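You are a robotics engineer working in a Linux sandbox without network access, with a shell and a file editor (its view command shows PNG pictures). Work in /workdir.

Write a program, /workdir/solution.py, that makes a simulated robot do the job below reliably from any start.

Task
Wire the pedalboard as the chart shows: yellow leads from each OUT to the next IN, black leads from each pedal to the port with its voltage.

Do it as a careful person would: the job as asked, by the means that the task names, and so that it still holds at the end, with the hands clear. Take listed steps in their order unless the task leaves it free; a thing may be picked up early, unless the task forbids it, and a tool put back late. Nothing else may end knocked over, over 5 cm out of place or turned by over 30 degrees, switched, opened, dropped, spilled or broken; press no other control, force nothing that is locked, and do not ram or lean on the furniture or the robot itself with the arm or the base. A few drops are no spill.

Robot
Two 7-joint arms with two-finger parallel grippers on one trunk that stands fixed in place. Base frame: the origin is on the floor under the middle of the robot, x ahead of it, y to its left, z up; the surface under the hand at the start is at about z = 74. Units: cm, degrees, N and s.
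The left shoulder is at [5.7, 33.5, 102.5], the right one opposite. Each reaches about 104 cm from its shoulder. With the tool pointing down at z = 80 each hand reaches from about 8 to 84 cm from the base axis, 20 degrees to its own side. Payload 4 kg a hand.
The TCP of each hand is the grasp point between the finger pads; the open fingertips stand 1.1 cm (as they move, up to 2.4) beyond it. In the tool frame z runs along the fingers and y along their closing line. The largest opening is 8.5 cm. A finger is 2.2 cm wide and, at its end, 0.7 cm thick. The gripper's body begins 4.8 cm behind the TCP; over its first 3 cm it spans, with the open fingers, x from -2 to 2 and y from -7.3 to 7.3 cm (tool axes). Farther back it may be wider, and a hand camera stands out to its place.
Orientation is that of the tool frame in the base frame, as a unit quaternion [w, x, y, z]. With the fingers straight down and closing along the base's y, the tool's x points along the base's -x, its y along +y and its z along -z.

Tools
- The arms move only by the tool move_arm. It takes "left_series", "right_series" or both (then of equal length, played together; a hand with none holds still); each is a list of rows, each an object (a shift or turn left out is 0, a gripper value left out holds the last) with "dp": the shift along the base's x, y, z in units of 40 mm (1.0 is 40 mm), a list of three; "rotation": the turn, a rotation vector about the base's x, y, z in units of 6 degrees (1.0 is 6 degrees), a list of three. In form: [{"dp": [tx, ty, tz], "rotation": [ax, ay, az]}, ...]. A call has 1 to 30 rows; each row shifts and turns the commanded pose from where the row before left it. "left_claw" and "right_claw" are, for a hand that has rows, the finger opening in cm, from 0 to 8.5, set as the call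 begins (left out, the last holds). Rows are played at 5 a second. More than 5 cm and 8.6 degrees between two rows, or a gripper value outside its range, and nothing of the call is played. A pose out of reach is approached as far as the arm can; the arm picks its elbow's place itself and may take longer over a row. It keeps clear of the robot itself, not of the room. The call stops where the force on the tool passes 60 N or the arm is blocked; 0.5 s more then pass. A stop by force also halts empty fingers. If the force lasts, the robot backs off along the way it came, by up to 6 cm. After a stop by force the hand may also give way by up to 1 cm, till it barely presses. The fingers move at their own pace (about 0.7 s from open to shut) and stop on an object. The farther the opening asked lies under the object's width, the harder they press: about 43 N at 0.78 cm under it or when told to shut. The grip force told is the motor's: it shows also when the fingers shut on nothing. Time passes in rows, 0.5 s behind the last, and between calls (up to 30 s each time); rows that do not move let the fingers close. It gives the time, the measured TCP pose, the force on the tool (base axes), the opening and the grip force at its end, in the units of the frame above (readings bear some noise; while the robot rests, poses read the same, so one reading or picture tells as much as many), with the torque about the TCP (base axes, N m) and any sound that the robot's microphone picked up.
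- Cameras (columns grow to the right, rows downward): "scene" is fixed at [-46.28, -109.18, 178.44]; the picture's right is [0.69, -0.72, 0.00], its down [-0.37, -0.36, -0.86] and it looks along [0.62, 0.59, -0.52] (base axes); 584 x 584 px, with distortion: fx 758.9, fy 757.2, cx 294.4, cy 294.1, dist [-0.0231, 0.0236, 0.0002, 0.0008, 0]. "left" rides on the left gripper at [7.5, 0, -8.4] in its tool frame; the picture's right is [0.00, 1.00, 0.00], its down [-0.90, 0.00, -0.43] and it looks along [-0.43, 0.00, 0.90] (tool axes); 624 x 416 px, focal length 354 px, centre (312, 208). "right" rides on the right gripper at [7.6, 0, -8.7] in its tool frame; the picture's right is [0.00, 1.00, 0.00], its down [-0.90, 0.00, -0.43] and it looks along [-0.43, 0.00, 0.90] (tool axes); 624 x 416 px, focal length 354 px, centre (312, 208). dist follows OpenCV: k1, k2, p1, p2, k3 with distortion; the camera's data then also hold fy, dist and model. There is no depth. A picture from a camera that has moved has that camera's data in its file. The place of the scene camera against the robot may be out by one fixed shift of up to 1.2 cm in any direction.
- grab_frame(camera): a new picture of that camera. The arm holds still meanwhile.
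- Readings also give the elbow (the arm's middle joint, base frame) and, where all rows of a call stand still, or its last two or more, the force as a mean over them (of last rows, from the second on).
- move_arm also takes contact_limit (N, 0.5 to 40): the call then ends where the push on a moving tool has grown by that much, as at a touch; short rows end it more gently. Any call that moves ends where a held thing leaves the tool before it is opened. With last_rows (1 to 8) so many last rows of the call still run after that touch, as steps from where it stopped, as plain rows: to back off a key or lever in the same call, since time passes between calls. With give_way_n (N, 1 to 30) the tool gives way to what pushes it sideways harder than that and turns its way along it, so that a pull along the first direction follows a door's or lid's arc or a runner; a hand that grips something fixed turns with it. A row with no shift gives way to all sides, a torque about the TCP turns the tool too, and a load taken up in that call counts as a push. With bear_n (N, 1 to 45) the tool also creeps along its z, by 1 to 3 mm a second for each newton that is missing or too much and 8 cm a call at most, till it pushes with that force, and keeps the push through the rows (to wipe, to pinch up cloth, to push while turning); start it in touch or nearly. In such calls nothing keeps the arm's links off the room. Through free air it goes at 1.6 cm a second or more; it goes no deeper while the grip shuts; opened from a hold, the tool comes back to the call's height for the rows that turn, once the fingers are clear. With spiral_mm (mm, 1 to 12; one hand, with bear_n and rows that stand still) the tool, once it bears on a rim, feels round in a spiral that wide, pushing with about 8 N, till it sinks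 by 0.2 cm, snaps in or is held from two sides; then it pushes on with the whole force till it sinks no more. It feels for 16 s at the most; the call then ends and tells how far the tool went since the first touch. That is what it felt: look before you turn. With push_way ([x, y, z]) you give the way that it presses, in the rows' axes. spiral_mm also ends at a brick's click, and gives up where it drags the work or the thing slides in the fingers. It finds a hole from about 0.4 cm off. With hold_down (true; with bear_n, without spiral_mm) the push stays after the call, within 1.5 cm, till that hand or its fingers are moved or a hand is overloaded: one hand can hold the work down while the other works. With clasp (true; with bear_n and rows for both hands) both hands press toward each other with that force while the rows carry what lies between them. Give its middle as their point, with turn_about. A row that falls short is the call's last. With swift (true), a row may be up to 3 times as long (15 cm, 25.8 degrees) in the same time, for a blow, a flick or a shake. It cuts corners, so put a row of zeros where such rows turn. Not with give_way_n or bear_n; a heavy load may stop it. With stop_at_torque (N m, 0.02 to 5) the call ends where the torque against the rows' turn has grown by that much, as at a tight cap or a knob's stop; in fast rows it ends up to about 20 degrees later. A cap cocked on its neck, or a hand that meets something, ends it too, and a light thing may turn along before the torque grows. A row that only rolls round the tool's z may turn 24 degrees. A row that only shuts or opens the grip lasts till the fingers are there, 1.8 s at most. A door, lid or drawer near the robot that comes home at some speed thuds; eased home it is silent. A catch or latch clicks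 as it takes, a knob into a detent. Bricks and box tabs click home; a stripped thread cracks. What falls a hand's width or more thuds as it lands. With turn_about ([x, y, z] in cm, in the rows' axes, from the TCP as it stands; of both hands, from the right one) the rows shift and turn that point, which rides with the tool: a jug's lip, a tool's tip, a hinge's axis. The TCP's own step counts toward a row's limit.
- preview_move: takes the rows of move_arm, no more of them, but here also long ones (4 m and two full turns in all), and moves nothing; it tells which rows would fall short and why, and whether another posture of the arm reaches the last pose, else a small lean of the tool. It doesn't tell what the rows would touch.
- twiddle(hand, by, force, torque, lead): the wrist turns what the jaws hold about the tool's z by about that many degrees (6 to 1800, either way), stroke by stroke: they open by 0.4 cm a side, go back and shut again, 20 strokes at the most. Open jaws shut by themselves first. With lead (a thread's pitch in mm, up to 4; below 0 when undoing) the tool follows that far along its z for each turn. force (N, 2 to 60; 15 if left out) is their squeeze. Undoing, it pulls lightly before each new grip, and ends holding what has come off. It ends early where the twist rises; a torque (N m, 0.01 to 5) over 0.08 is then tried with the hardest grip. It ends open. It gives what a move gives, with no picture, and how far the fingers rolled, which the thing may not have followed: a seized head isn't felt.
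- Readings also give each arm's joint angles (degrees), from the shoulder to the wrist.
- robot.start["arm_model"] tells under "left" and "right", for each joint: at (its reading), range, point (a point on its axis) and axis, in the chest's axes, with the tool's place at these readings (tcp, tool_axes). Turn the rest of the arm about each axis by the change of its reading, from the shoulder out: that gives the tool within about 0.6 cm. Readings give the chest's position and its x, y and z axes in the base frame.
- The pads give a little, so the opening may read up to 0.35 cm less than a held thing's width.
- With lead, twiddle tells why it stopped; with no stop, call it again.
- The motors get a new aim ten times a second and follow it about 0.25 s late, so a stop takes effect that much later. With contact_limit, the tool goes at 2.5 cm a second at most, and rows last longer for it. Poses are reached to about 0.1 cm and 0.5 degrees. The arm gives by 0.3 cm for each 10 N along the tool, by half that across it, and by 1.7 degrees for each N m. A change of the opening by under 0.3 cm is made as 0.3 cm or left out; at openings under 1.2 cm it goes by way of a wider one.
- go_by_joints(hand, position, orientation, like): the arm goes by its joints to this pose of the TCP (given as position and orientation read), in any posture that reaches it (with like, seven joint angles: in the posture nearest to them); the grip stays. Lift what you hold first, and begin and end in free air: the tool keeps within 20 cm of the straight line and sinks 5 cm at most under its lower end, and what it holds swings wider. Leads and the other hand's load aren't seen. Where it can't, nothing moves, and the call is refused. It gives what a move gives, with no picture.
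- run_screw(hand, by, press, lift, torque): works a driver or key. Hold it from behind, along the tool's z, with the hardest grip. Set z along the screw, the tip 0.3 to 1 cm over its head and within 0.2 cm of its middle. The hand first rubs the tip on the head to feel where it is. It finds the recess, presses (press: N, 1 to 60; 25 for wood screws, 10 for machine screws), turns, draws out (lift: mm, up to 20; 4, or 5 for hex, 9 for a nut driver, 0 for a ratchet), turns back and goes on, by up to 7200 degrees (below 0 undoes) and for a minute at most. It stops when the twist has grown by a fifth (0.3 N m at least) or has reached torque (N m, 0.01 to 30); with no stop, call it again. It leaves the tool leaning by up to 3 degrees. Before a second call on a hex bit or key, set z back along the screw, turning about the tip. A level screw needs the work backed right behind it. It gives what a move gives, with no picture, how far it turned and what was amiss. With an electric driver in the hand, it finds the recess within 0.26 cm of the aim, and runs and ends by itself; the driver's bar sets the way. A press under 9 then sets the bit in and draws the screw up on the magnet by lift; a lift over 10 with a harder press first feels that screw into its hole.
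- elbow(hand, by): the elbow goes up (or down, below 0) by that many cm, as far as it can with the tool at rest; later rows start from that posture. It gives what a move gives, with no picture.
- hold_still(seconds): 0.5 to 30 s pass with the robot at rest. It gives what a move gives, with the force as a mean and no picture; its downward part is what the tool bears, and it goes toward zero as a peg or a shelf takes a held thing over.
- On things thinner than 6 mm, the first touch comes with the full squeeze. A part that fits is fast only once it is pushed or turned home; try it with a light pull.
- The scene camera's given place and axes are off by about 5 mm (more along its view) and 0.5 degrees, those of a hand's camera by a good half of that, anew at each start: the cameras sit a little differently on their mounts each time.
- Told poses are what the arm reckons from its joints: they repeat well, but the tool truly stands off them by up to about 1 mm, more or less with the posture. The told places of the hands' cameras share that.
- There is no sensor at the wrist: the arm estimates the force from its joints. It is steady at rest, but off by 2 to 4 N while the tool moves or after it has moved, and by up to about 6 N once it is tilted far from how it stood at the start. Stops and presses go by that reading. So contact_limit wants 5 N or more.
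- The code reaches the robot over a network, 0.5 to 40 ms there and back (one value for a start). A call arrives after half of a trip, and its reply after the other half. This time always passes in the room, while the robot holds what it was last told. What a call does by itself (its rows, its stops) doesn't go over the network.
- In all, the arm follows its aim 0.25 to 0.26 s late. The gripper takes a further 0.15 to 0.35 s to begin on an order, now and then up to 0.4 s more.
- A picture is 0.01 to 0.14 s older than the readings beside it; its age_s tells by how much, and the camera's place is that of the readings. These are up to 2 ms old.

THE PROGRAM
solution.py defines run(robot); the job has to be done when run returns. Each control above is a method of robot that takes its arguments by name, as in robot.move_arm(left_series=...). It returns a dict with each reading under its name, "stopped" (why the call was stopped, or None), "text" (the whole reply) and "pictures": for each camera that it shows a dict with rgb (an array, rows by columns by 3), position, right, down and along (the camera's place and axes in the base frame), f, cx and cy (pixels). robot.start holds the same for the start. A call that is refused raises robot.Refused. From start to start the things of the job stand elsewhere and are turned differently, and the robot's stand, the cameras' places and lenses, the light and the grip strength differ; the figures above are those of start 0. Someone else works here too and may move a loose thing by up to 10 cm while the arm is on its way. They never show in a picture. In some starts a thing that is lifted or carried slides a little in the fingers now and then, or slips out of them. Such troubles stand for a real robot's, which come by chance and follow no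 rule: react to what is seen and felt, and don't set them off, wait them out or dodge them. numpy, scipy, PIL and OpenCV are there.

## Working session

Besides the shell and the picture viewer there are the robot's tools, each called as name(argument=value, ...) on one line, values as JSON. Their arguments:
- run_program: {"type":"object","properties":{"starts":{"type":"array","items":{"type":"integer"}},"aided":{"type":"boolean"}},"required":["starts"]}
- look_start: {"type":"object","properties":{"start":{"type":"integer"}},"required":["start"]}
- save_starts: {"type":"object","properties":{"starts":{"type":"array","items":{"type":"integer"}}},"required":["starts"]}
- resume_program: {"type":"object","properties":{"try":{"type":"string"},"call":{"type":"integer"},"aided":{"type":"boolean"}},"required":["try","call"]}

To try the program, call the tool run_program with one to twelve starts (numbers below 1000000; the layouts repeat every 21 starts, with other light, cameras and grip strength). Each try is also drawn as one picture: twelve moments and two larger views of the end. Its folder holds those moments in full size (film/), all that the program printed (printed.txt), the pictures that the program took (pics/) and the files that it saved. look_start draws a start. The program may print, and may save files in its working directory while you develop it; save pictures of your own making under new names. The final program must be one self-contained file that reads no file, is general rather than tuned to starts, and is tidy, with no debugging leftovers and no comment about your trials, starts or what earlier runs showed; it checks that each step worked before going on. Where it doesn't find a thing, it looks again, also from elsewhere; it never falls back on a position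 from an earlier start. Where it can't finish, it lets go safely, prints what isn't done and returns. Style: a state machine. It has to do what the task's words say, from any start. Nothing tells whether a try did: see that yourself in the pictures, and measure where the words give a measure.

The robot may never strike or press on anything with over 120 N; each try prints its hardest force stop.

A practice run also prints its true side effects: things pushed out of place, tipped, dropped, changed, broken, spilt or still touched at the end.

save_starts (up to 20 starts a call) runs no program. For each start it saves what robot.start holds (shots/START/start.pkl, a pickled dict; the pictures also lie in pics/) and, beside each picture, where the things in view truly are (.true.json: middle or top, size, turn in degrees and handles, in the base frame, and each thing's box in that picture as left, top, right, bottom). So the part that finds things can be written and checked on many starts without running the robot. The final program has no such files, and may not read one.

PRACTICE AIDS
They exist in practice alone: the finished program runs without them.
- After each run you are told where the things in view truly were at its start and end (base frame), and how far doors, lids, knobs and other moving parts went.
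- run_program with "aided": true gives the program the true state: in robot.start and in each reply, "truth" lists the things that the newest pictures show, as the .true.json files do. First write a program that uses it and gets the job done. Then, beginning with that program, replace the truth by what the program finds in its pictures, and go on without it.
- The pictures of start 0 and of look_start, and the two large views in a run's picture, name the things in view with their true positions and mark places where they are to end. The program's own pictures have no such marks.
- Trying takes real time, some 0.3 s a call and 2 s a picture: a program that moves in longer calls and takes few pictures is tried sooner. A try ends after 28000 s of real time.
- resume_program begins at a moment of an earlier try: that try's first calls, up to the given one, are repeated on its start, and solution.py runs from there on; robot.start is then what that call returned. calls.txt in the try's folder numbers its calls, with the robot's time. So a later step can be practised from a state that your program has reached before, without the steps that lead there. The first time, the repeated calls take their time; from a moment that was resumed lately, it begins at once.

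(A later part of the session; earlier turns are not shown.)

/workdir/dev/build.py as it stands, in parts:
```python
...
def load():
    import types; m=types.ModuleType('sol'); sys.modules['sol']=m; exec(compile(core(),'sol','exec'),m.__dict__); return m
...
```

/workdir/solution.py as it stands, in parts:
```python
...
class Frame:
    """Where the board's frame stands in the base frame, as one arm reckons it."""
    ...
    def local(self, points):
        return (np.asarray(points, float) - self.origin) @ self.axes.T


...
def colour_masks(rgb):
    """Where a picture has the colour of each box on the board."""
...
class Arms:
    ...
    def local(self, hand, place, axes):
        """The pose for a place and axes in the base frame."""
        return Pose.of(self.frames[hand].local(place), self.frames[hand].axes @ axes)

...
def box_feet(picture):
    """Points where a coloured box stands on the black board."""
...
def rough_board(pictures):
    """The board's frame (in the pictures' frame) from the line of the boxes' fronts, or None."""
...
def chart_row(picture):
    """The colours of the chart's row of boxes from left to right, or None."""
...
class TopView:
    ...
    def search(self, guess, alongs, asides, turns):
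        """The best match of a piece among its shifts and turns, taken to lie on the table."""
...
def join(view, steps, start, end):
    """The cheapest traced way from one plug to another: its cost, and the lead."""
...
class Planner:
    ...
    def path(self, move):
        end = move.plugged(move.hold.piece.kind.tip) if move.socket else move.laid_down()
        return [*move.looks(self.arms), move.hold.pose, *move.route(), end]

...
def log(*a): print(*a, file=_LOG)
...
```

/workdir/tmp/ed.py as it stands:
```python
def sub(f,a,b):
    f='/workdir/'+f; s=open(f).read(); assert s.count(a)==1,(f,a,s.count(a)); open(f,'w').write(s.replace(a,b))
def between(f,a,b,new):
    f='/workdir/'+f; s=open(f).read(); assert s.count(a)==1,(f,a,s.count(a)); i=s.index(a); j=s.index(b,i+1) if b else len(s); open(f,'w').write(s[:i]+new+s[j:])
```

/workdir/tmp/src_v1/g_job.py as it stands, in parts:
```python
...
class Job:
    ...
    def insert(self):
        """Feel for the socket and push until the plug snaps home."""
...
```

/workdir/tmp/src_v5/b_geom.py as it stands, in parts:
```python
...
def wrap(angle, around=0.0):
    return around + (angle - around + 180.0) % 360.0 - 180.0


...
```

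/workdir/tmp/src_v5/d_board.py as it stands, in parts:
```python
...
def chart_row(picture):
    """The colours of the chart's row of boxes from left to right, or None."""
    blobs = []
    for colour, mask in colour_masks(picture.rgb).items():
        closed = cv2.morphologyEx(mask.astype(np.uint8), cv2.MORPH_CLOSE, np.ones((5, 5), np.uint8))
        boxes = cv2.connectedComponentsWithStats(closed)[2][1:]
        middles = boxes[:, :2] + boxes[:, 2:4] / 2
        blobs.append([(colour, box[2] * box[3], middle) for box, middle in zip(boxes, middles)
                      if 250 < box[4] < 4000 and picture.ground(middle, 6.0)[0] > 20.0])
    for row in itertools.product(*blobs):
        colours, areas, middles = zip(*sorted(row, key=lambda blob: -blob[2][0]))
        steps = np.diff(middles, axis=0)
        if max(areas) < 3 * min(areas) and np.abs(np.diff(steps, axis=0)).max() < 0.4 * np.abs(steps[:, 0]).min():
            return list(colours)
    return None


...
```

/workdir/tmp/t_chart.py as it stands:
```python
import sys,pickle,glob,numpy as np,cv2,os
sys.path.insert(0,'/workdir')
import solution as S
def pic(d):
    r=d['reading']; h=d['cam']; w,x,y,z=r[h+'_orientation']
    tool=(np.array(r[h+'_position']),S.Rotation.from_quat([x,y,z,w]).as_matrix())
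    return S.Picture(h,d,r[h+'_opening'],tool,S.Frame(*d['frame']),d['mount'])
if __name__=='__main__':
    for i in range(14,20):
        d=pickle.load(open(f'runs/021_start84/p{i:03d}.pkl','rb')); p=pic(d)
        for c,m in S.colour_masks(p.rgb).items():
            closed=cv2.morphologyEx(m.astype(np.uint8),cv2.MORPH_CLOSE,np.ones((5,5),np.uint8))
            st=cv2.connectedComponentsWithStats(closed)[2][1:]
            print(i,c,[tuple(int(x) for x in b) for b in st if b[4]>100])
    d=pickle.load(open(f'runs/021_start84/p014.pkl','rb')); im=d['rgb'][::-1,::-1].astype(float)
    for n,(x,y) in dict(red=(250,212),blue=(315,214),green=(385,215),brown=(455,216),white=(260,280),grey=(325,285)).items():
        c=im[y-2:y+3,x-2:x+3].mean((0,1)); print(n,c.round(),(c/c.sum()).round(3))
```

```bash
cd /workdir; python3 tmp/br.py $(ls runs | grep ^021_ | grep -v start84)
```

```text
== 021_start44
1 rB(-13,-49,y-101)>(-16,-58,y-104) | 2 rB(-1,-44,y-71)T>(-7,-53,y-89) | 3 rY(-3,-2,y-88)R>(-12,-58,y-93) | 4 lY(-7,4,y-87)t28>greenIN rock | 5 lY(-12,14,y81)t12>blueOUT | 6 lY(-15,5,y-87)t12>blueIN rock | 7 lY(-17,39,y87)t12>redOUT | 8 lB(-16,-6,y89)t6>red9V | 9 lB(-15,-4,y-88)t12>grey9V | 10 rB(-8,-17,y96)t28>blue12V | 11 rBc(-11,-12,y-81)t-12>(-14,-13,y-100) | 12 rB(-15,-17,y-96)t12>grey12V | 13 rB(-8,-19,y86)t12>grey18V | 14 rY(-12,-52,y-86)>(-7,-59,y-84) | 15 rYc(-11,-38,y89)>(-7,-35,y89) | 16 rB(-13,-31,y-98)t12>green18V | 17 rY(-10,-25,y109)t20>greenOUT rock | 18 rY(-18,-40,y-96)t20>brownIN !CARRY | 19 rY(-20,-39,y-102)t20>brownIN rock
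== 021_start47
1 rB(-12,-45,y-92)>(-13,-56,y-93) | 2 rB(-7,-50,y-93)>(-9,-55,y-96) | 3 rY(-6,5,y-80)>(-10,-59,y-91) | 4 rYc(-5,-8,y71)t12>(-8,1,y82) | 5 rY(-6,9,y74)t12>blueOUT | 6 rYc(-16,-8,y-96)>(-13,-11,y-102) | 7 rY(-15,-15,y-89)t12>greenIN | 8 lY(-17,34,y92)t12>redOUT rock | 9 lY(-17,-2,y-84)t12>blueIN rock | 10 rB(-18,-12,y94)t28>red9V | 11 rB(-15,-5,y-89)t12>grey9V | 12 rY(-13,-27,y100)>(-9,-28,y88) | 13 rB(-13,-31,y154)t12>blue12V | 14 rB(-14,-17,y-88)t12>grey12V | 15 rB(-5,-18,y91)R>(-9,-17,y91) | 16 rB(-8,-17,y94)t12>grey18V | 17 rYc(-11,-37,y75)>(-15,-37,y75) | 18 rB(-9,-32,y-90)t12>green18V | 19 rY(-13,-26,y72)t20>greenOUT | 20 rY(-19,-42,y-99)t20>brownIN
== 021_start49
1 rB(-15,-47,y-96)>(-15,-55,y-95) | 2 rB(-9,-46,y-92)>(-10,-55,y-93) | 3 rY(-12,2,y-90)>(-7,-58,y-88) | 4 rY(-7,3,y-90)t6>greenIN | 5 lY(-5,27,y78)t12>(-9,51,y85) | 6 lY(-12,14,y79)t12>blueOUT | 7 lY(-8,19,y-83)t12>blueIN | 8 lY(-15,40,y84)t12>redOUT | 9 lB(-18,0,y89)t12>red9V | 10 rB(-16,-4,y-90)t12>grey9V | 11 rB(-8,-19,y88)t20>blue12V | 12 rB(-12,-19,y85)t-44T>(-15,-18,y90) | 13 rB(-10,-17,y-78)t12>grey12V | 14 rB(-15,-18,y87)t12>grey18V | 15 rB(-16,-30,y-92)t12>green18V !WITHDRAW | 16 rB(-15,-31,y-96)t20>green18V | 17 rY(-10,-26,y96)t20>greenOUT | 18 rY(-15,-42,y-85)t20>brownIN rock
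== 021_start50
1 rB(-8,-43,y-84)>(-15,-57,y-94) | 2 rB(-2,-51,y-78)>(-10,-59,y-92) | 3 rB(-3,-41,y-90)t12T>(-7,-53,y-94) | 4 rY(-3,10,y-95)R>(-9,-57,y-93) | 5 rY(-7,3,y-89)t12>greenIN | 6 lY(-14,36,y90)>(-7,52,y81) | 7 lY(-10,13,y74)t12>blueOUT | 8 lY(-12,20,y-96)t12>blueIN rock rock rock !SEAT | 9 lY@(-2,16,y0)t12>blueIN | 10 lY(-15,40,y85)t12>redOUT | 11 rB(-12,-20,y85)t28>red9V | 12 rB(-15,-4,y-89)t12>grey9V !WITHDRAW | 13 rB(-16,-4,y-97)t20>grey9V | 14 rBc(-10,-30,y79)>(-14,-27,y97) | 15 rB(-14,-18,y95)t12>blue12V !CARRY | 16 rB(-14,-11,y87)t20>blue12V | 17 rB(-13,-17,y-87)t20>grey12V | 18 rB(-4,-16,y85)R>(-9,-15,y93) | 19 rB(-9,-15,y92)t12>grey18V | 20 rYc(-9,-37,y95)>(-15,-37,y95) | 21 rB(-7,-32,y-73)t12>green18V !WITHDRAW | 22 rB(-10,-31,y-85)t20>green18V !WITHDRAW | 23 rB(-12,-31,y-89)t12>green18V !WITHDRAW | 24 rB(-11,-29,y-83)t6>green18V | 25 rY(-15,-24,y89)t20>greenOUT | 26 rY(-16,-42,y-90)t20>brownIN
== 021_start52
1 rB(-20,-45,y-104)>(-16,-57,y-96) | 2 rB(-6,-49,y-94)>(-9,-54,y-98) | 3 rY(-13,2,y-93)>(-7,-58,y-89) | 4 rY(-9,4,y-92)t6>greenIN | 5 lY(-3,36,y89)>(-13,53,y102) | 6 lY(-15,13,y85)t12>blueOUT | 7 lY(-7,21,y-79)t12>blueIN rock | 8 lY(-18,40,y95)t12>redOUT rock | 9 rB(-9,-16,y87)>(-15,-1,y93) | 10 lB(-15,-1,y94)t12>red9V | 11 lB(-13,-4,y-84)t12>grey9V | 12 rYc(-12,-24,y95)>(-9,-24,y93) | 13 rB(-14,-19,y87)t28>blue12V | 14 rB(-16,-16,y-89)t12>grey12V | 15 rYc(-9,-31,y-79)>(-15,-35,y-79) | 16 rB(-9,-54,y-100)t-24>(-16,-58,y-108) | 17 rBc(-7,-31,y70)>(-9,-28,y77) | 18 rB(-7,-19,y73)t12>grey18V | 19 rY(-15,-22,y108)>(-9,-19,y98) | 20 rY(-4,-52,y-81)>(-9,-55,y-90) | 21 rB(-13,-31,y-93)t12>green18V | 22 rY(-9,-22,y89)t20>greenOUT | 23 rY(-14,-42,y-84)t20>brownIN
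== 021_start54
1 rB(-11,-51,y-93)>(-13,-59,y-102) | 2 rB(-6,-49,y-94)>(-7,-59,y-87) | 3 rY(-3,5,y-96)R>(-12,-64,y-93) | 4 rY(-9,-3,y-97)t12>greenIN rock rock rock !SEAT | 5 rY@(-3,-17,y0)t12>greenIN | 6 lY(-14,8,y80)t12>blueOUT | 7 lY(-18,0,y-88)t12>blueIN rock | 8 lY(-19,34,y97)t12>redOUT | 9 lB(-16,-12,y90)>(-16,-5,y90) | 10 lB(-16,-5,y89)t12>red9V | 11 rB(-15,-9,y-88)t12>grey9V | 12 rB(-8,-23,y97)t20>blue12V | 13 rB(-8,-20,y85)R>(-15,-19,y93) | 14 rB(-8,-24,y-80)t12>grey12V | 15 rB(-15,-19,y93)t12>grey18V | 16 rYc(-12,-42,y78)>(-16,-43,y78) | 17 rB(-10,-37,y-87)t12>green18V | 18 rY(-14,-32,y73)t20>greenOUT rock | 19 rY(-17,-46,y-94)t20>brownIN
== 021_start74
1 rB(1,-46,y-78)>(-15,-56,y-102) | 2 lB(-10,6,y97)>(-16,22,y102) | 3 rB(-14,-46,y-91)t-34>(-10,-56,y-90) ? | 4 rB(-10,-20,y-101)>(-14,-52,y-88) !GRASP ? | 5 rB(-11,-21,y-102)t12>(-8,-52,y-84) !LOOK | 6 rB(-12,-20,y-78)t-12>(-14,-52,y-88) !LOOK | 7 rBc(-13,-15,y-83)>(-9,-17,y-77) | 8 rB(-7,-22,y-72)R>(-18,-52,y-93) | 9 rY(-4,2,y-90)R>(-8,-53,y-92) | 10 lY(-13,9,y-92)t20>greenIN rock rock | 11 lY(-17,15,y90)t12>blueOUT rock rock rock | 12 lYc(-6,16,y-86)>(-14,17,y-105) | 13 lY(-15,13,y-102)t12>blueIN rock rock rock !SEAT | 14 lY@(-3,18,y0)t12>blueIN | 15 lY(-9,43,y64)t12>redOUT rock | 16 lB(-18,-5,y94)t12>red9V | 17 rB(-18,-35,y-79)>(-16,-49,y-94) | 18 lB(-14,-4,y-96)t12>grey9V !WITHDRAW | 19 lB(-17,-2,y-99)t20>grey9V !WITHDRAW | 20 rB(-17,-1,y-95)t20>grey9V | 21 lB(-14,-12,y88)>(-16,-7,y90) | 22 lB(-16,-6,y91)t12>blue12V !WITHDRAW | 23 rB(-15,-9,y-71)t12>grey12V | 24 lB(-17,28,y94)t12>blue12V !WITHDRAW | 25 lB(-17,28,y95)t6>blue12V | 26 rBc(-10,-24,y87)>(-13,-22,y95) | 27 rB(-13,-17,y95)t12>grey18V | 28 rB(-14,-28,y-89)t12>green18V !WITHDRAW | 29 rB(-16,-29,y-99)t20>green18V | 30 rY(-7,-21,y87)t24>(-8,-17,y90) | 31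 rY(-7,-17,y90)t20>greenOUT | 32 rY(-14,-39,y-81)t20>brownIN !CARRY | 33 rY(-14,-39,y-83)t20>brownIN rock
== 021_start76
1 rB(-9,-38,y-97)t-34>(-12,-54,y-97) | 2 lYc(-2,33,y-96)>(-7,29,y-96) | 3 lYc(-5,15,y-72)t12>(-10,9,y-72) | 4 rY(-4,-2,y-53)t24>(-7,-59,y-89) | 5 rY(-9,5,y-89)t12>greenIN rock | 6 lY(-16,37,y90)>(-16,52,y90) | 7 lY(-14,13,y87)t12>blueOUT | 8 lY(-17,20,y-92)t12>blueIN | 9 lY(-20,38,y102)t12>redOUT | 10 lB(-16,-5,y88)t6>red9V | 11 rB(-17,-4,y-93)t12>grey9V | 12 rB(-13,-16,y103)t20>blue12V | 13 rB(-8,-19,y-69)R>(-15,-18,y-100) | 14 rYc(-11,-41,y-95)>(-8,-53,y-80) | 15 rB(-15,-18,y-93)t12>grey12V | 16 rB(-13,-10,y94)t12>grey18V | 17 rYc(-12,-38,y107)>(-7,-37,y107) | 18 rB(-13,-32,y-95)t12>green18V | 19 rY(-10,-25,y108)t20>greenOUT | 20 rY(-14,-42,y-79)t20>brownIN rock
== 021_start79
1 rB(-10,-43,y-88)>(-15,-55,y-95) | 2 rB(-4,-47,y-78)t-12>(-10,-54,y-94) | 3 rY(-4,-1,y-84)R>(-10,-58,y-92) | 4 rY(-13,2,y-89)t12>greenIN | 5 lY(-3,47,y89)>(-9,51,y103) | 6 lY(-17,12,y93)t12>blueOUT | 7 lYc(-4,32,y-79)>(-10,31,y-79) | 8 lY(-6,19,y-71)t12>blueIN | 9 lY(-16,40,y90)t12>redOUT rock | 10 rB(-7,-55,y-93)>(-8,-58,y-93) | 11 rB(-7,-17,y94)>(-12,11,y96) | 12 lB(-12,11,y86)t6>red9V | 13 rB(-9,-18,y-79)t-44>(-12,-52,y-97) | 14 lB(-9,-8,y-91)R>(-15,-6,y-100) !LOOK | 15 lB@(-2,25,y0)t12>(-15,47,y96) POP | 16 rB(-13,10,y-91)t12>grey9V !WITHDRAW | 17 lB(-15,2,y-81)t20>grey9V | 18 lB(-15,32,y73)t12>red9V | 19 rB(-8,-15,y87)t20>blue12V | 20 rB(-12,-17,y-87)R>(-16,-16,y-104) !LOOK | 21 rB(-12,-18,y-86)R>(-8,-18,y-85) | 22 rB(-7,-17,y-72)t12>grey12V | 23 rBc(-12,-13,y75)>(-15,-12,y90) | 24 rB(-15,-7,y92)t12>grey18V | 25 rB(-15,-30,y-90)t12>green18V | 26 rY(-10,-25,y88)t20>greenOUT | 27 rY(-17,-41,y-93)t20>brownIN
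== 021_start83
1 rB(-10,-44,y-93)>(-13,-55,y-97) | 2 rB(-0,-49,y-86)>(-9,-55,y-99) | 3 rY(-4,4,y-87)R>(-7,-58,y-90) | 4 rY(-13,7,y-93)t12>greenIN | 5 lY(-17,41,y91)>(-7,53,y77) | 6 lY(-15,14,y88)t12>blueOUT | 7 lY(-15,22,y-105)t12>blueIN spi | 8 lY(-14,41,y82)t12>redOUT | 9 lB(-15,-5,y89)>(-15,2,y90) | 10 lB(-14,2,y86)t12>red9V | 11 rB(-15,-3,y-88)t12>grey9V | 12 rB(-9,-18,y83)t20>blue12V !WITHDRAW | 13 lB(-16,13,y69)t20>blue12V | 14 rB(-15,-16,y-88)t12>grey12V | 15 rY(-7,-25,y89)>(-15,-11,y100) | 16 rYc(-9,-34,y-74)t24>(-13,-46,y-89) | 17 rB(-9,-54,y-91)>(-18,-59,y-111) | 18 rBc(-6,-29,y70)t12>(-10,-26,y76) | 19 rB(-8,-22,y80)t12>grey18V !WITHDRAW | 20 rB(-16,-0,y69)t28>grey18V | 21 rB(-18,-28,y-96)t12>green18V | 22 rY(-15,-22,y95)t20>greenOUT !CARRY | 23 rY(-15,-22,y91)t20>greenOUT | 24 rY(-18,-41,y-98)t20>brownIN rock
== 021_start90
1 lB(-7,-40,y-91)t-44T>(-14,-42,y-101) | 2 lY(-3,50,y91)>(-8,46,y91) | 3 lYc(-4,22,y-74)t24>(-10,-35,y-91) | 4 lY(-11,14,y-91)t12>greenIN | 5 lY(-15,52,y89)>(-8,64,y78) | 6 lY(-14,25,y83)t20>blueOUT | 7 lY(-14,32,y-104)t12>blueIN | 8 lY(-15,52,y85)t12>redOUT | 9 lB(-14,9,y84)t12>red9V | 10 lB(-13,-26,y-92)t-34T>(-16,-39,y-92) | 11 lB(-13,6,y-95)t12>grey9V | 12 lB(-15,-3,y86)t6>blue12V | 13 lB(-15,-5,y-94)t12>grey12V | 14 lB(-6,-7,y79)t12>grey18V | 15 lY(-12,-35,y-86)t-44T>(-16,-42,y-98) | 16 lY(-13,-10,y80)TR>(-16,-9,y89) | 17 lB(-13,-20,y-94)t12>green18V | 18 lY(-17,-9,y90)T>(-12,-6,y81) | 19 lY(-12,-6,y82)t20>greenOUT | 20 lY(-19,-29,y-101)t20>brownIN rock
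```

```bash
cd /workdir; cat > tmp/mk_chart.py <<'EOF'
import glob,pickle,re,os
out=[]
for run in sorted(glob.glob('runs/*')):
    if not os.path.exists(run+'/log.txt'): continue
    for l in open(run+'/log.txt'):
        m=re.search(r'pic (\d+) (left|right) (READ_CHART|FIND_BOARD)',l)
        if m and os.path.exists(f'{run}/p{int(m[1]):03d}.pkl'):
            d=pickle.load(open(f'{run}/p{int(m[1]):03d}.pkl','rb')); d.pop('truth',None); d['run']=run[5:]; d['i']=int(m[1]); out.append(d)
pickle.dump(out,open('tmp/chartpics.pkl','wb')); print(len(out), sum(d['tag']=='READ_CHART' for d in out))
EOF
python3 tmp/mk_chart.py; cat > tmp/t_chart2.py <<'EOF'
import sys,pickle,numpy as np,cv2
sys.path.insert(0,'/workdir'); sys.path.insert(0,'/workdir/tmp')
import solution as S
from t_chart import pic
D=[d for d in pickle.load(open('tmp/chartpics.pkl','rb')) if d['tag']=='READ_CHART' and 'frame' in d]
good=['red','blue','green','brown']
for name,g,blur in [('plain',(1,1,1),0),('warm',(1.08,1,.9),0),('cool',(.9,1,1.1),0),('green',(.94,1.06,.94),0),('mag',(1.05,.93,1.05),0),('dark',(.6,.6,.6),0),('bright',(1.3,1.3,1.3),0),('blur',(1,1,1),1.0)]:
    ok=wrong=0; bad=[]
    for d in D:
        p=pic(d); p.rgb=np.clip(p.rgb*np.float32(g),0,255)
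        if blur: p.rgb=cv2.GaussianBlur(p.rgb,(0,0),blur)
        r=S.chart_row(p)
        ok+=r==good; wrong+=bool(r) and r!=good and r[-1]=='brown'
        if r!=good: bad.append(d['run'][:3]+'_'+d['run'].split('start')[1]+':%d'%d['i'])
    print(name,ok,'of',len(D),'wrong',wrong,' '.join(bad[:14]))
EOF
python3 tmp/t_chart2.py
```

```text
255 127
plain 111 of 127 wrong 0 009_9:12 017_9:12 018_37:15 019_35:14 019_35:15 019_35:17 019_42:15 020_53:14 021_76:14 021_83:14 021_84:14 021_84:15 021_84:16 021_84:17
warm 61 of 127 wrong 0 009_1:12 009_9:12 009_9:13 016_0:12 016_0:13 016_1:12 016_4:12 017_0:12 017_0:13 017_1:12 017_15:12 017_15:13 017_18:13 017_3:12
cool 71 of 127 wrong 0 009_1:13 009_4:12 009_6:11 016_1:13 016_4:12 016_4:13 016_6:11 017_1:13 017_6:11 017_7:13 018_22:14 018_22:15 018_25:14 018_25:15
green 112 of 127 wrong 0 009_1:13 016_1:13 017_1:13 017_9:12 018_30:14 019_35:15 019_35:17 020_55:14 020_57:14 021_54:15 021_84:14 021_84:15 021_84:16 021_84:17
mag 96 of 127 wrong 0 009_9:12 016_0:12 016_0:13 017_0:12 017_0:13 017_9:12 018_21:15 018_23:14 018_37:15 019_28:15 019_32:15 019_34:14 019_35:14 019_35:15
dark 112 of 127 wrong 0 009_9:12 017_9:12 018_37:15 019_35:14 019_35:15 019_35:17 019_42:15 020_53:14 021_76:14 021_84:14 021_84:15 021_84:16 021_84:17 021_84:18
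bright 104 of 127 wrong 0 009_4:12 009_9:12 016_4:12 016_4:13 017_9:12 018_37:15 019_26:15 019_29:14 019_35:14 019_35:15 019_35:17 019_42:14 019_42:15 019_51:15
blur 67 of 127 wrong 0 009_9:12 016_0:12 016_0:13 016_6:11 017_0:12 017_0:13 017_15:12 017_15:13 017_18:13 017_6:11 017_7:12 017_9:12 017_9:13 018_21:14
```

```bash
cd /workdir; cat > tmp/t_chart3.py <<'EOF'
import sys,pickle,numpy as np,cv2
sys.path.insert(0,'/workdir'); sys.path.insert(0,'/workdir/tmp')
import solution as S
from t_chart import pic
D=[d for d in pickle.load(open('tmp/chartpics.pkl','rb')) if 'frame' in d]
seen=set(); ims=[]
for d in D:
    k=(d['run'].split('start')[1],d['cam'],d['tag'])
    if k in seen: continue
    seen.add(k)
    rgb=np.asarray(d['rgb'],np.float32); m=rgb.min(-1); w=rgb[m>=np.percentile(m,98)].mean(0)
    if d['tag']=='READ_CHART' and d['cam']=='left':
        ims.append(cv2.putText(np.ascontiguousarray(cv2.resize(np.ascontiguousarray(d['rgb'][::-1,::-1,::-1]),None,fx=.3,fy=.3,interpolation=cv2.INTER_AREA)),k[0],(3,14),0,.5,(255,0,255),1))
    d['w']=w
by={}
for d in D:
    if 'w' in d: by.setdefault((int(d['run'].split('start')[1]),d['cam']),{})[d['tag']]=d['w']
for k in sorted(by)[::3]: print(k,*[f"{t[:6]} {w.round()} {(w/w[1]).round(2)}" for t,w in by[k].items()])
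while len(ims)%10: ims.append(ims[0]*0)
cv2.imwrite('tmp/v.png',np.vstack([np.hstack(ims[i:i+10]) for i in range(0,len(ims),10)]))
EOF
python3 tmp/t_chart3.py
```

```text
(0, 'left') FIND_B [230. 215. 191.] [1.07 1.   0.89] READ_C [217. 205. 184.] [1.05 1.   0.89]
(1, 'right') FIND_B [230. 227. 216.] [1.01 1.   0.95] READ_C [250. 248. 238.] [1.01 1.   0.96]
(4, 'left') FIND_B [255. 255. 255.] [1. 1. 1.] READ_C [255. 255. 255.] [1. 1. 1.]
(6, 'right') FIND_B [220. 206. 177.] [1.07 1.   0.86]
(9, 'left') FIND_B [216. 199. 178.] [1.09 1.   0.9 ] READ_C [216. 200. 181.] [1.08 1.   0.9 ]
(15, 'right') FIND_B [236. 219. 197.] [1.08 1.   0.9 ] READ_C [230. 213. 193.] [1.08 1.   0.91]
(21, 'left') FIND_B [238. 224. 205.] [1.07 1.   0.92] READ_C [239. 228. 210.] [1.05 1.   0.92]
(22, 'right') FIND_B [245. 237. 230.] [1.04 1.   0.97] READ_C [254. 252. 248.] [1.01 1.   0.98]
(24, 'left') FIND_B [237. 225. 200.] [1.05 1.   0.89] READ_C [233. 224. 203.] [1.04 1.   0.9 ]
(25, 'right') FIND_B [232. 224. 211.] [1.04 1.   0.94] READ_C [216. 207. 195.] [1.04 1.   0.94]
(27, 'left') FIND_B [244. 242. 233.] [1.01 1.   0.96] READ_C [238. 235. 224.] [1.01 1.   0.95]
(28, 'right') FIND_B [253. 246. 216.] [1.03 1.   0.88] READ_C [249. 235. 209.] [1.06 1.   0.89]
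(30, 'left') FIND_B [253. 250. 230.] [1.01 1.   0.92] READ_C [253. 253. 233.] [1.   1.   0.92]
(31, 'right') FIND_B [224. 213. 192.] [1.05 1.   0.9 ] READ_C [217. 206. 188.] [1.05 1.   0.91]
(33, 'left') FIND_B [254. 253. 237.] [1.   1.   0.94] READ_C [249. 242. 226.] [1.03 1.   0.93]
(34, 'right') FIND_B [207. 194. 167.] [1.07 1.   0.86] READ_C [200. 190. 166.] [1.06 1.   0.88]
(36, 'left') FIND_B [218. 209. 200.] [1.04 1.   0.95] READ_C [220. 215. 208.] [1.02 1.   0.97]
(37, 'right') FIND_B [192. 175. 155.] [1.1  1.   0.89] READ_C [205. 187. 166.] [1.1  1.   0.89]
(39, 'left') FIND_B [208. 186. 166.] [1.12 1.   0.89] READ_C [213. 192. 173.] [1.11 1.   0.9 ]
(40, 'right') FIND_B [244. 220. 190.] [1.11 1.   0.87] READ_C [238. 215. 189.] [1.1  1.   0.88]
(42, 'left') FIND_B [255. 255. 255.] [1. 1. 1.] READ_C [255. 255. 254.] [1. 1. 1.]
(43, 'right') FIND_B [217. 213. 197.] [1.02 1.   0.93] READ_C [228. 225. 210.] [1.01 1.   0.93]
(45, 'left') FIND_B [255. 255. 241.] [1.   1.   0.95] READ_C [255. 255. 240.] [1.   1.   0.94]
(46, 'right') FIND_B [210. 201. 182.] [1.05 1.   0.9 ] READ_C [243. 235. 215.] [1.03 1.   0.91]
(48, 'left') FIND_B [221. 222. 208.] [1.   1.   0.94] READ_C [222. 220. 206.] [1.01 1.   0.93]
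(49, 'right') FIND_B [237. 225. 204.] [1.05 1.   0.91] READ_C [245. 234. 215.] [1.05 1.   0.92]
(51, 'left') FIND_B [209. 193. 175.] [1.08 1.   0.9 ] READ_C [232. 218. 199.] [1.06 1.   0.91]
(52, 'right') FIND_B [220. 209. 190.] [1.05 1.   0.91] READ_C [217. 206. 189.] [1.05 1.   0.92]
(54, 'left') FIND_B [249. 234. 210.] [1.06 1.   0.9 ] READ_C [227. 213. 193.] [1.06 1.   0.9 ]
(55, 'right') FIND_B [245. 230. 207.] [1.06 1.   0.9 ] READ_C [243. 231. 212.] [1.05 1.   0.92]
(57, 'left') FIND_B [206. 202. 187.] [1.02 1.   0.93] READ_C [185. 184. 171.] [1.01 1.   0.93]
(58, 'right') FIND_B [234. 223. 200.] [1.05 1.   0.9 ] READ_C [252. 243. 221.] [1.03 1.   0.91]
(62, 'left') FIND_B [241. 232. 211.] [1.04 1.   0.91] READ_C [245. 237. 216.] [1.03 1.   0.91]
(63, 'right') FIND_B [254. 248. 233.] [1.03 1.   0.94] READ_C [252. 246. 233.] [1.02 1.   0.94]
(74, 'left') FIND_B [251. 240. 220.] [1.04 1.   0.91] READ_C [254. 248. 230.] [1.02 1.   0.93]
(76, 'right') FIND_B [251. 243. 223.] [1.03 1.   0.92] READ_C [254. 254. 241.] [1.   1.   0.95]
(83, 'left') FIND_B [236. 221. 203.] [1.07 1.   0.92] READ_C [254. 244. 225.] [1.04 1.   0.92]
(84, 'right') FIND_B [228. 212. 189.] [1.07 1.   0.89] READ_C [239. 224. 200.] [1.07 1.   0.89]
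```

View /workdir/tmp/v.png

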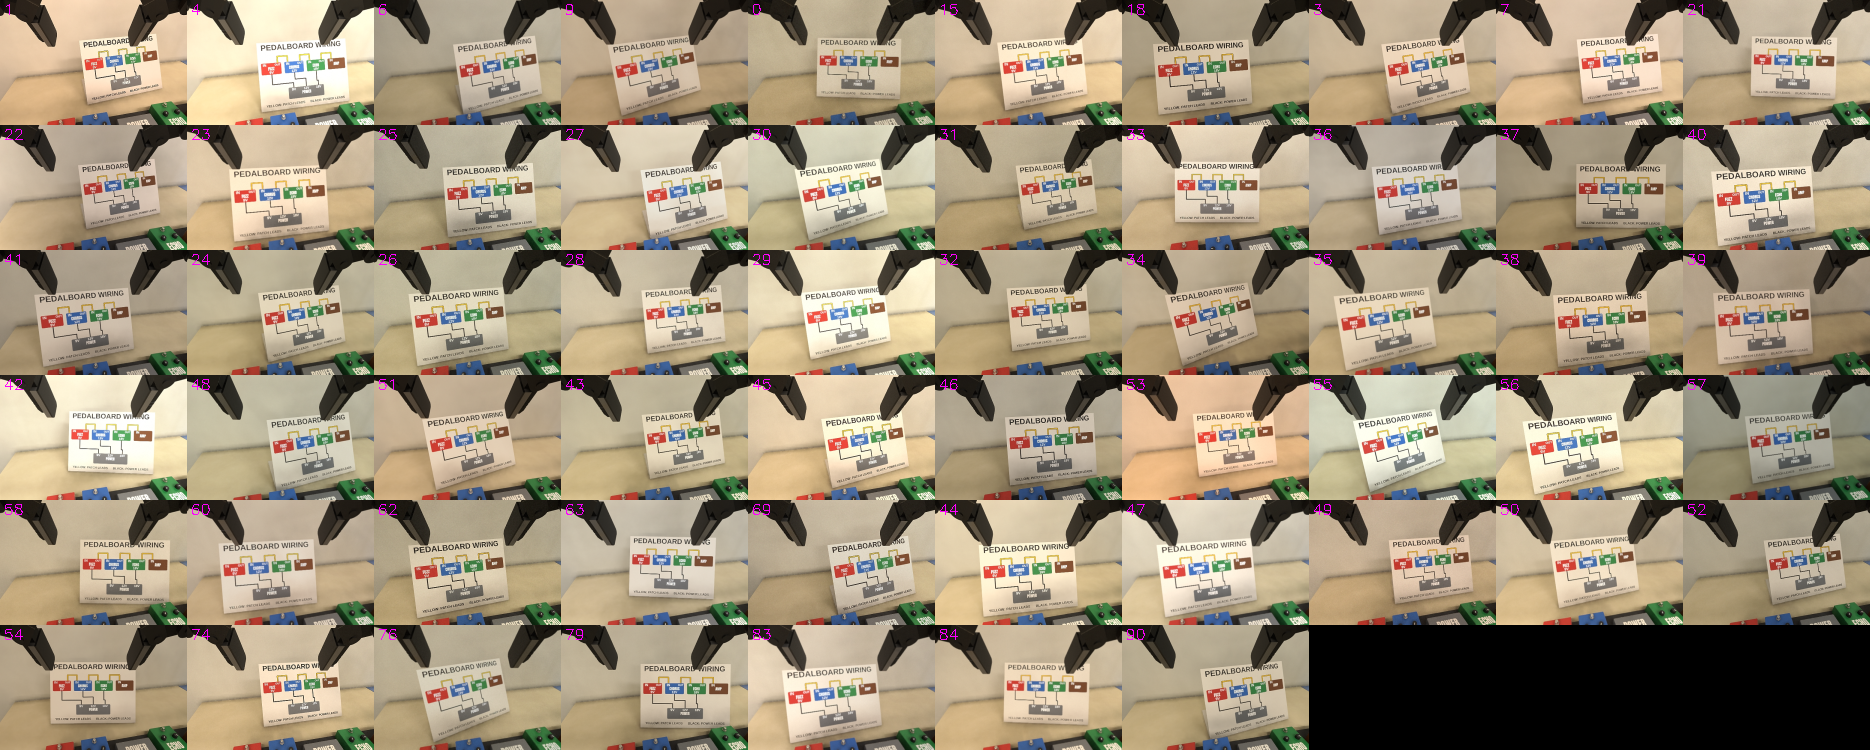

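```bash
cd /workdir; cat > tmp/t_chart4.py <<'EOF'
import sys,pickle,numpy as np,cv2,itertools
sys.path.insert(0,'/workdir'); sys.path.insert(0,'/workdir/tmp')
import solution as S
from t_chart import pic
D=[d for d in pickle.load(open('tmp/chartpics.pkl','rb')) if d['tag']=='READ_CHART' and 'frame' in d]
# colour statistics of the boxes after balancing
st={c:[] for c in ['red','blue','green','brown','all']}
for d in D:
    p=pic(d); rgb=p.rgb
    bal=rgb/np.percentile(rgb[::4,::4],75,axis=(0,1)).astype(np.float32)
    hsv=cv2.cvtColor(bal,cv2.COLOR_RGB2HSV)
    for c,m in S.colour_masks(rgb).items():
        closed=cv2.morphologyEx(m.astype(np.uint8),cv2.MORPH_CLOSE,np.ones((5,5),np.uint8))
        n,lab,b,cen=cv2.connectedComponentsWithStats(closed)
        for i in range(1,n):
            if 400<b[i,4]<2500 and 140<cen[i,1]<280 and b[i,3]<55:
                core=cv2.erode((m&(lab==i)).astype(np.uint8),np.ones((3,3),np.uint8))>0
                if core.sum()>20:
                    h=hsv[core]; h[:,0]=(h[:,0]+60)%360-60; st[c].append(np.median(h,0))
    h=hsv[60:230].reshape(-1,3); st['all'].append([np.median((h[:,0]+60)%360-60),np.percentile(h[:,1],75),np.percentile(h[:,2],25)])
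for c,v in st.items(): print(c,len(v),np.percentile(v,[0,5,50,95,100],axis=0).T.round(2).tolist())
EOF
python3 tmp/t_chart4.py
```

```text
red 124 [[0.2, 0.92, 1.46, 2.04, 2.96], [0.66, 0.67, 0.69, 0.7, 0.71], [0.87, 0.94, 0.99, 1.03, 1.11]]
blue 124 [[218.88, 219.29, 219.95, 220.51, 220.7], [0.64, 0.67, 0.69, 0.71, 0.72], [0.97, 0.99, 1.04, 1.08, 1.12]]
green 127 [[132.92, 136.74, 139.16, 141.09, 142.75], [0.51, 0.52, 0.55, 0.57, 0.57], [0.62, 0.67, 0.7, 0.74, 0.75]]
brown 126 [[18.32, 19.33, 20.31, 20.96, 21.83], [0.47, 0.48, 0.5, 0.51, 0.54], [0.52, 0.56, 0.59, 0.63, 0.67]]
all 127 [[40.31, 43.0, 50.12, 103.95, 182.4], [0.12, 0.14, 0.16, 0.19, 0.2], [0.78, 0.83, 0.87, 0.92, 1.0]]
```

```bash
cd /workdir; cat tmp/ed.py; cp -r src tmp/src_v6; grep -n colour_masks src/*.py; cat > tmp/t_rough.py <<'EOF'
import sys,pickle,numpy as np,cv2
sys.path.insert(0,'/workdir'); sys.path.insert(0,'/workdir/tmp')
import solution as S
from t_chart import pic
A=pickle.load(open('tmp/chartpics.pkl','rb'))
runs={}
for d in A:
    if 'frame' in d and d['run'][:3]>='017': runs.setdefault(d['run'],[]).append(d)
for name,g,blur in [('plain',(1,1,1),0),('warm',(1.08,1,.9),0),('cool',(.9,1,1.1),0),('green',(.94,1.06,.94),0),('mag',(1.05,.93,1.05),0),('dark',(.6,.6,.6),0),('bright',(1.3,1.3,1.3),0),('blur',(1,1,1),1.0)]:
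    errs=[]; none=[]; ns=[]
    for r,ds in runs.items():
        ref=[d for d in ds if d['tag']=='READ_CHART']
        if not ref: continue
        F=S.Frame(*ref[0]['frame']); ps=[pic(d) for d in ds if d['tag']=='FIND_BOARD']
        for p in ps:
            p.rgb=np.clip(p.rgb*np.float32(g),0,255)
            if blur: p.rgb=cv2.GaussianBlur(p.rgb,(0,0),blur)
        f=S.rough_board(ps); ns.append(sum(len(S.box_feet(p)) for p in ps))
        if f is None: none.append(r); continue
        errs.append([*F.local(f.origin+74*S.UP)[:2],f.yaw-F.yaw])
    e=np.array(errs); print(name,len(errs),'none',none,'min',e.min(0).round(1),'max',e.max(0).round(1),'feet',min(ns),int(np.median(ns)))
EOF
python3 tmp/t_rough.py
```

```text
def sub(f,a,b):
    f='/workdir/'+f; s=open(f).read(); assert s.count(a)==1,(f,a,s.count(a)); open(f,'w').write(s.replace(a,b))
def between(f,a,b,new):
    f='/workdir/'+f; s=open(f).read(); assert s.count(a)==1,(f,a,s.count(a)); i=s.index(a); j=s.index(b,i+1) if b else len(s); open(f,'w').write(s[:i]+new+s[j:])
src/b_geom.py:160:def colour_masks(rgb):
src/d_board.py:13:    coloured = np.any(list(colour_masks(picture.rgb).values()), axis=0)
src/d_board.py:181:    for colour, mask in colour_masks(picture.rgb).items():
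plain 56 none [] min [-0.5 -0.  -0.9] max [1.1 0.  1.9] feet 109 349
warm 53 none ['017_start6', '018_start27', '021_start90'] min [-26.1 -55.7  -0.7] max [0.8 1.  1. ] feet 89 446
cool 51 none ['017_start6', '018_start27', '019_start48', '020_start69', '021_start90'] min [-0.4 -0.6 -0.9] max [0.9 6.8 0.7] feet 88 347
green 52 none ['017_start6', '019_start48', '020_start69', '021_start90'] min [-0.6 -0.1 -0.7] max [0.8 7.6 0.9] feet 80 347
mag 54 none ['018_start27', '020_start69'] min [-25.9 -50.5  -1.6] max [1.2 5.3 0.8] feet 104 424
dark 56 none [] min [-0.5 -0.6 -0.9] max [1.2 5.  2. ] feet 111 333
bright 56 none [] min [-0.5 -0.3 -0.9] max [1.1 0.8 1.7] feet 102 329
blur 55 none ['018_start27'] min [-0.4 -4.7 -1.1] max [1.3 5.6 2.2] feet 74 307
```

```bash
cd /workdir; cat > tmp/e1.py <<'EOF'
import sys; sys.path.insert(0,'tmp')
from ed import *
between('src/b_geom.py','def colour_masks(rgb):',None,'''BOX_HUES = {"red": (0.0, 10.0), "brown": (19.0, 9.0), "green": (140.0, 35.0), "blue": (220.0, 25.0)}      # middle, range


def colour_masks(rgb):
    """Where a picture has the colour of each box on the board, whatever the light's cast."""
    balanced = rgb / np.percentile(rgb[::4, ::4], 85, axis=(0, 1)).astype(np.float32)
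    hue, saturation, value = cv2.split(cv2.cvtColor(balanced, cv2.COLOR_RGB2HSV))
    return {box: (np.abs(wrap(hue - middle)) < within) & (saturation > 0.33) & (value > 0.2)
            for box, (middle, within) in BOX_HUES.items()}
''')
sub('src/d_board.py','cv2.MORPH_CLOSE, np.ones((5, 5), np.uint8))','cv2.MORPH_CLOSE, np.ones((9, 9), np.uint8))')
EOF
python3 tmp/e1.py; python3 dev/build.py dev/spy.py; python3 tmp/t_chart2.py; python3 tmp/t_rough.py
```

```text
plain 127 of 127 wrong 0 
warm 127 of 127 wrong 0 
cool 127 of 127 wrong 0 
green 127 of 127 wrong 0 
mag 127 of 127 wrong 0 
dark 127 of 127 wrong 0 
bright 127 of 127 wrong 0 
blur 127 of 127 wrong 0 
plain 55 none ['021_start90'] min [-0.7 -5.  -0.7] max [0.8 4.9 1.5] feet 99 400
warm 55 none ['021_start90'] min [-0.7 -5.2 -0.7] max [0.8 4.8 1.6] feet 78 371
cool 55 none ['021_start90'] min [-0.7 -4.6 -0.6] max [0.7 4.9 1.5] feet 100 404
green 56 none [] min [-0.7 -4.6 -0.4] max [0.9 4.9 1.5] feet 99 400
mag 55 none ['021_start90'] min [-0.7 -5.3 -0.7] max [0.8 4.9 1.5] feet 99 366
dark 55 none ['021_start90'] min [-0.7 -5.  -0.7] max [0.8 4.9 1.5] feet 99 400
bright 55 none ['021_start90'] min [-0.7 -4.7 -0.5] max [0.8 4.9 1.1] feet 99 426
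blur 56 none [] min [-0.8 -4.9 -0.3] max [0.9 2.6 2.1] feet 85 384
```

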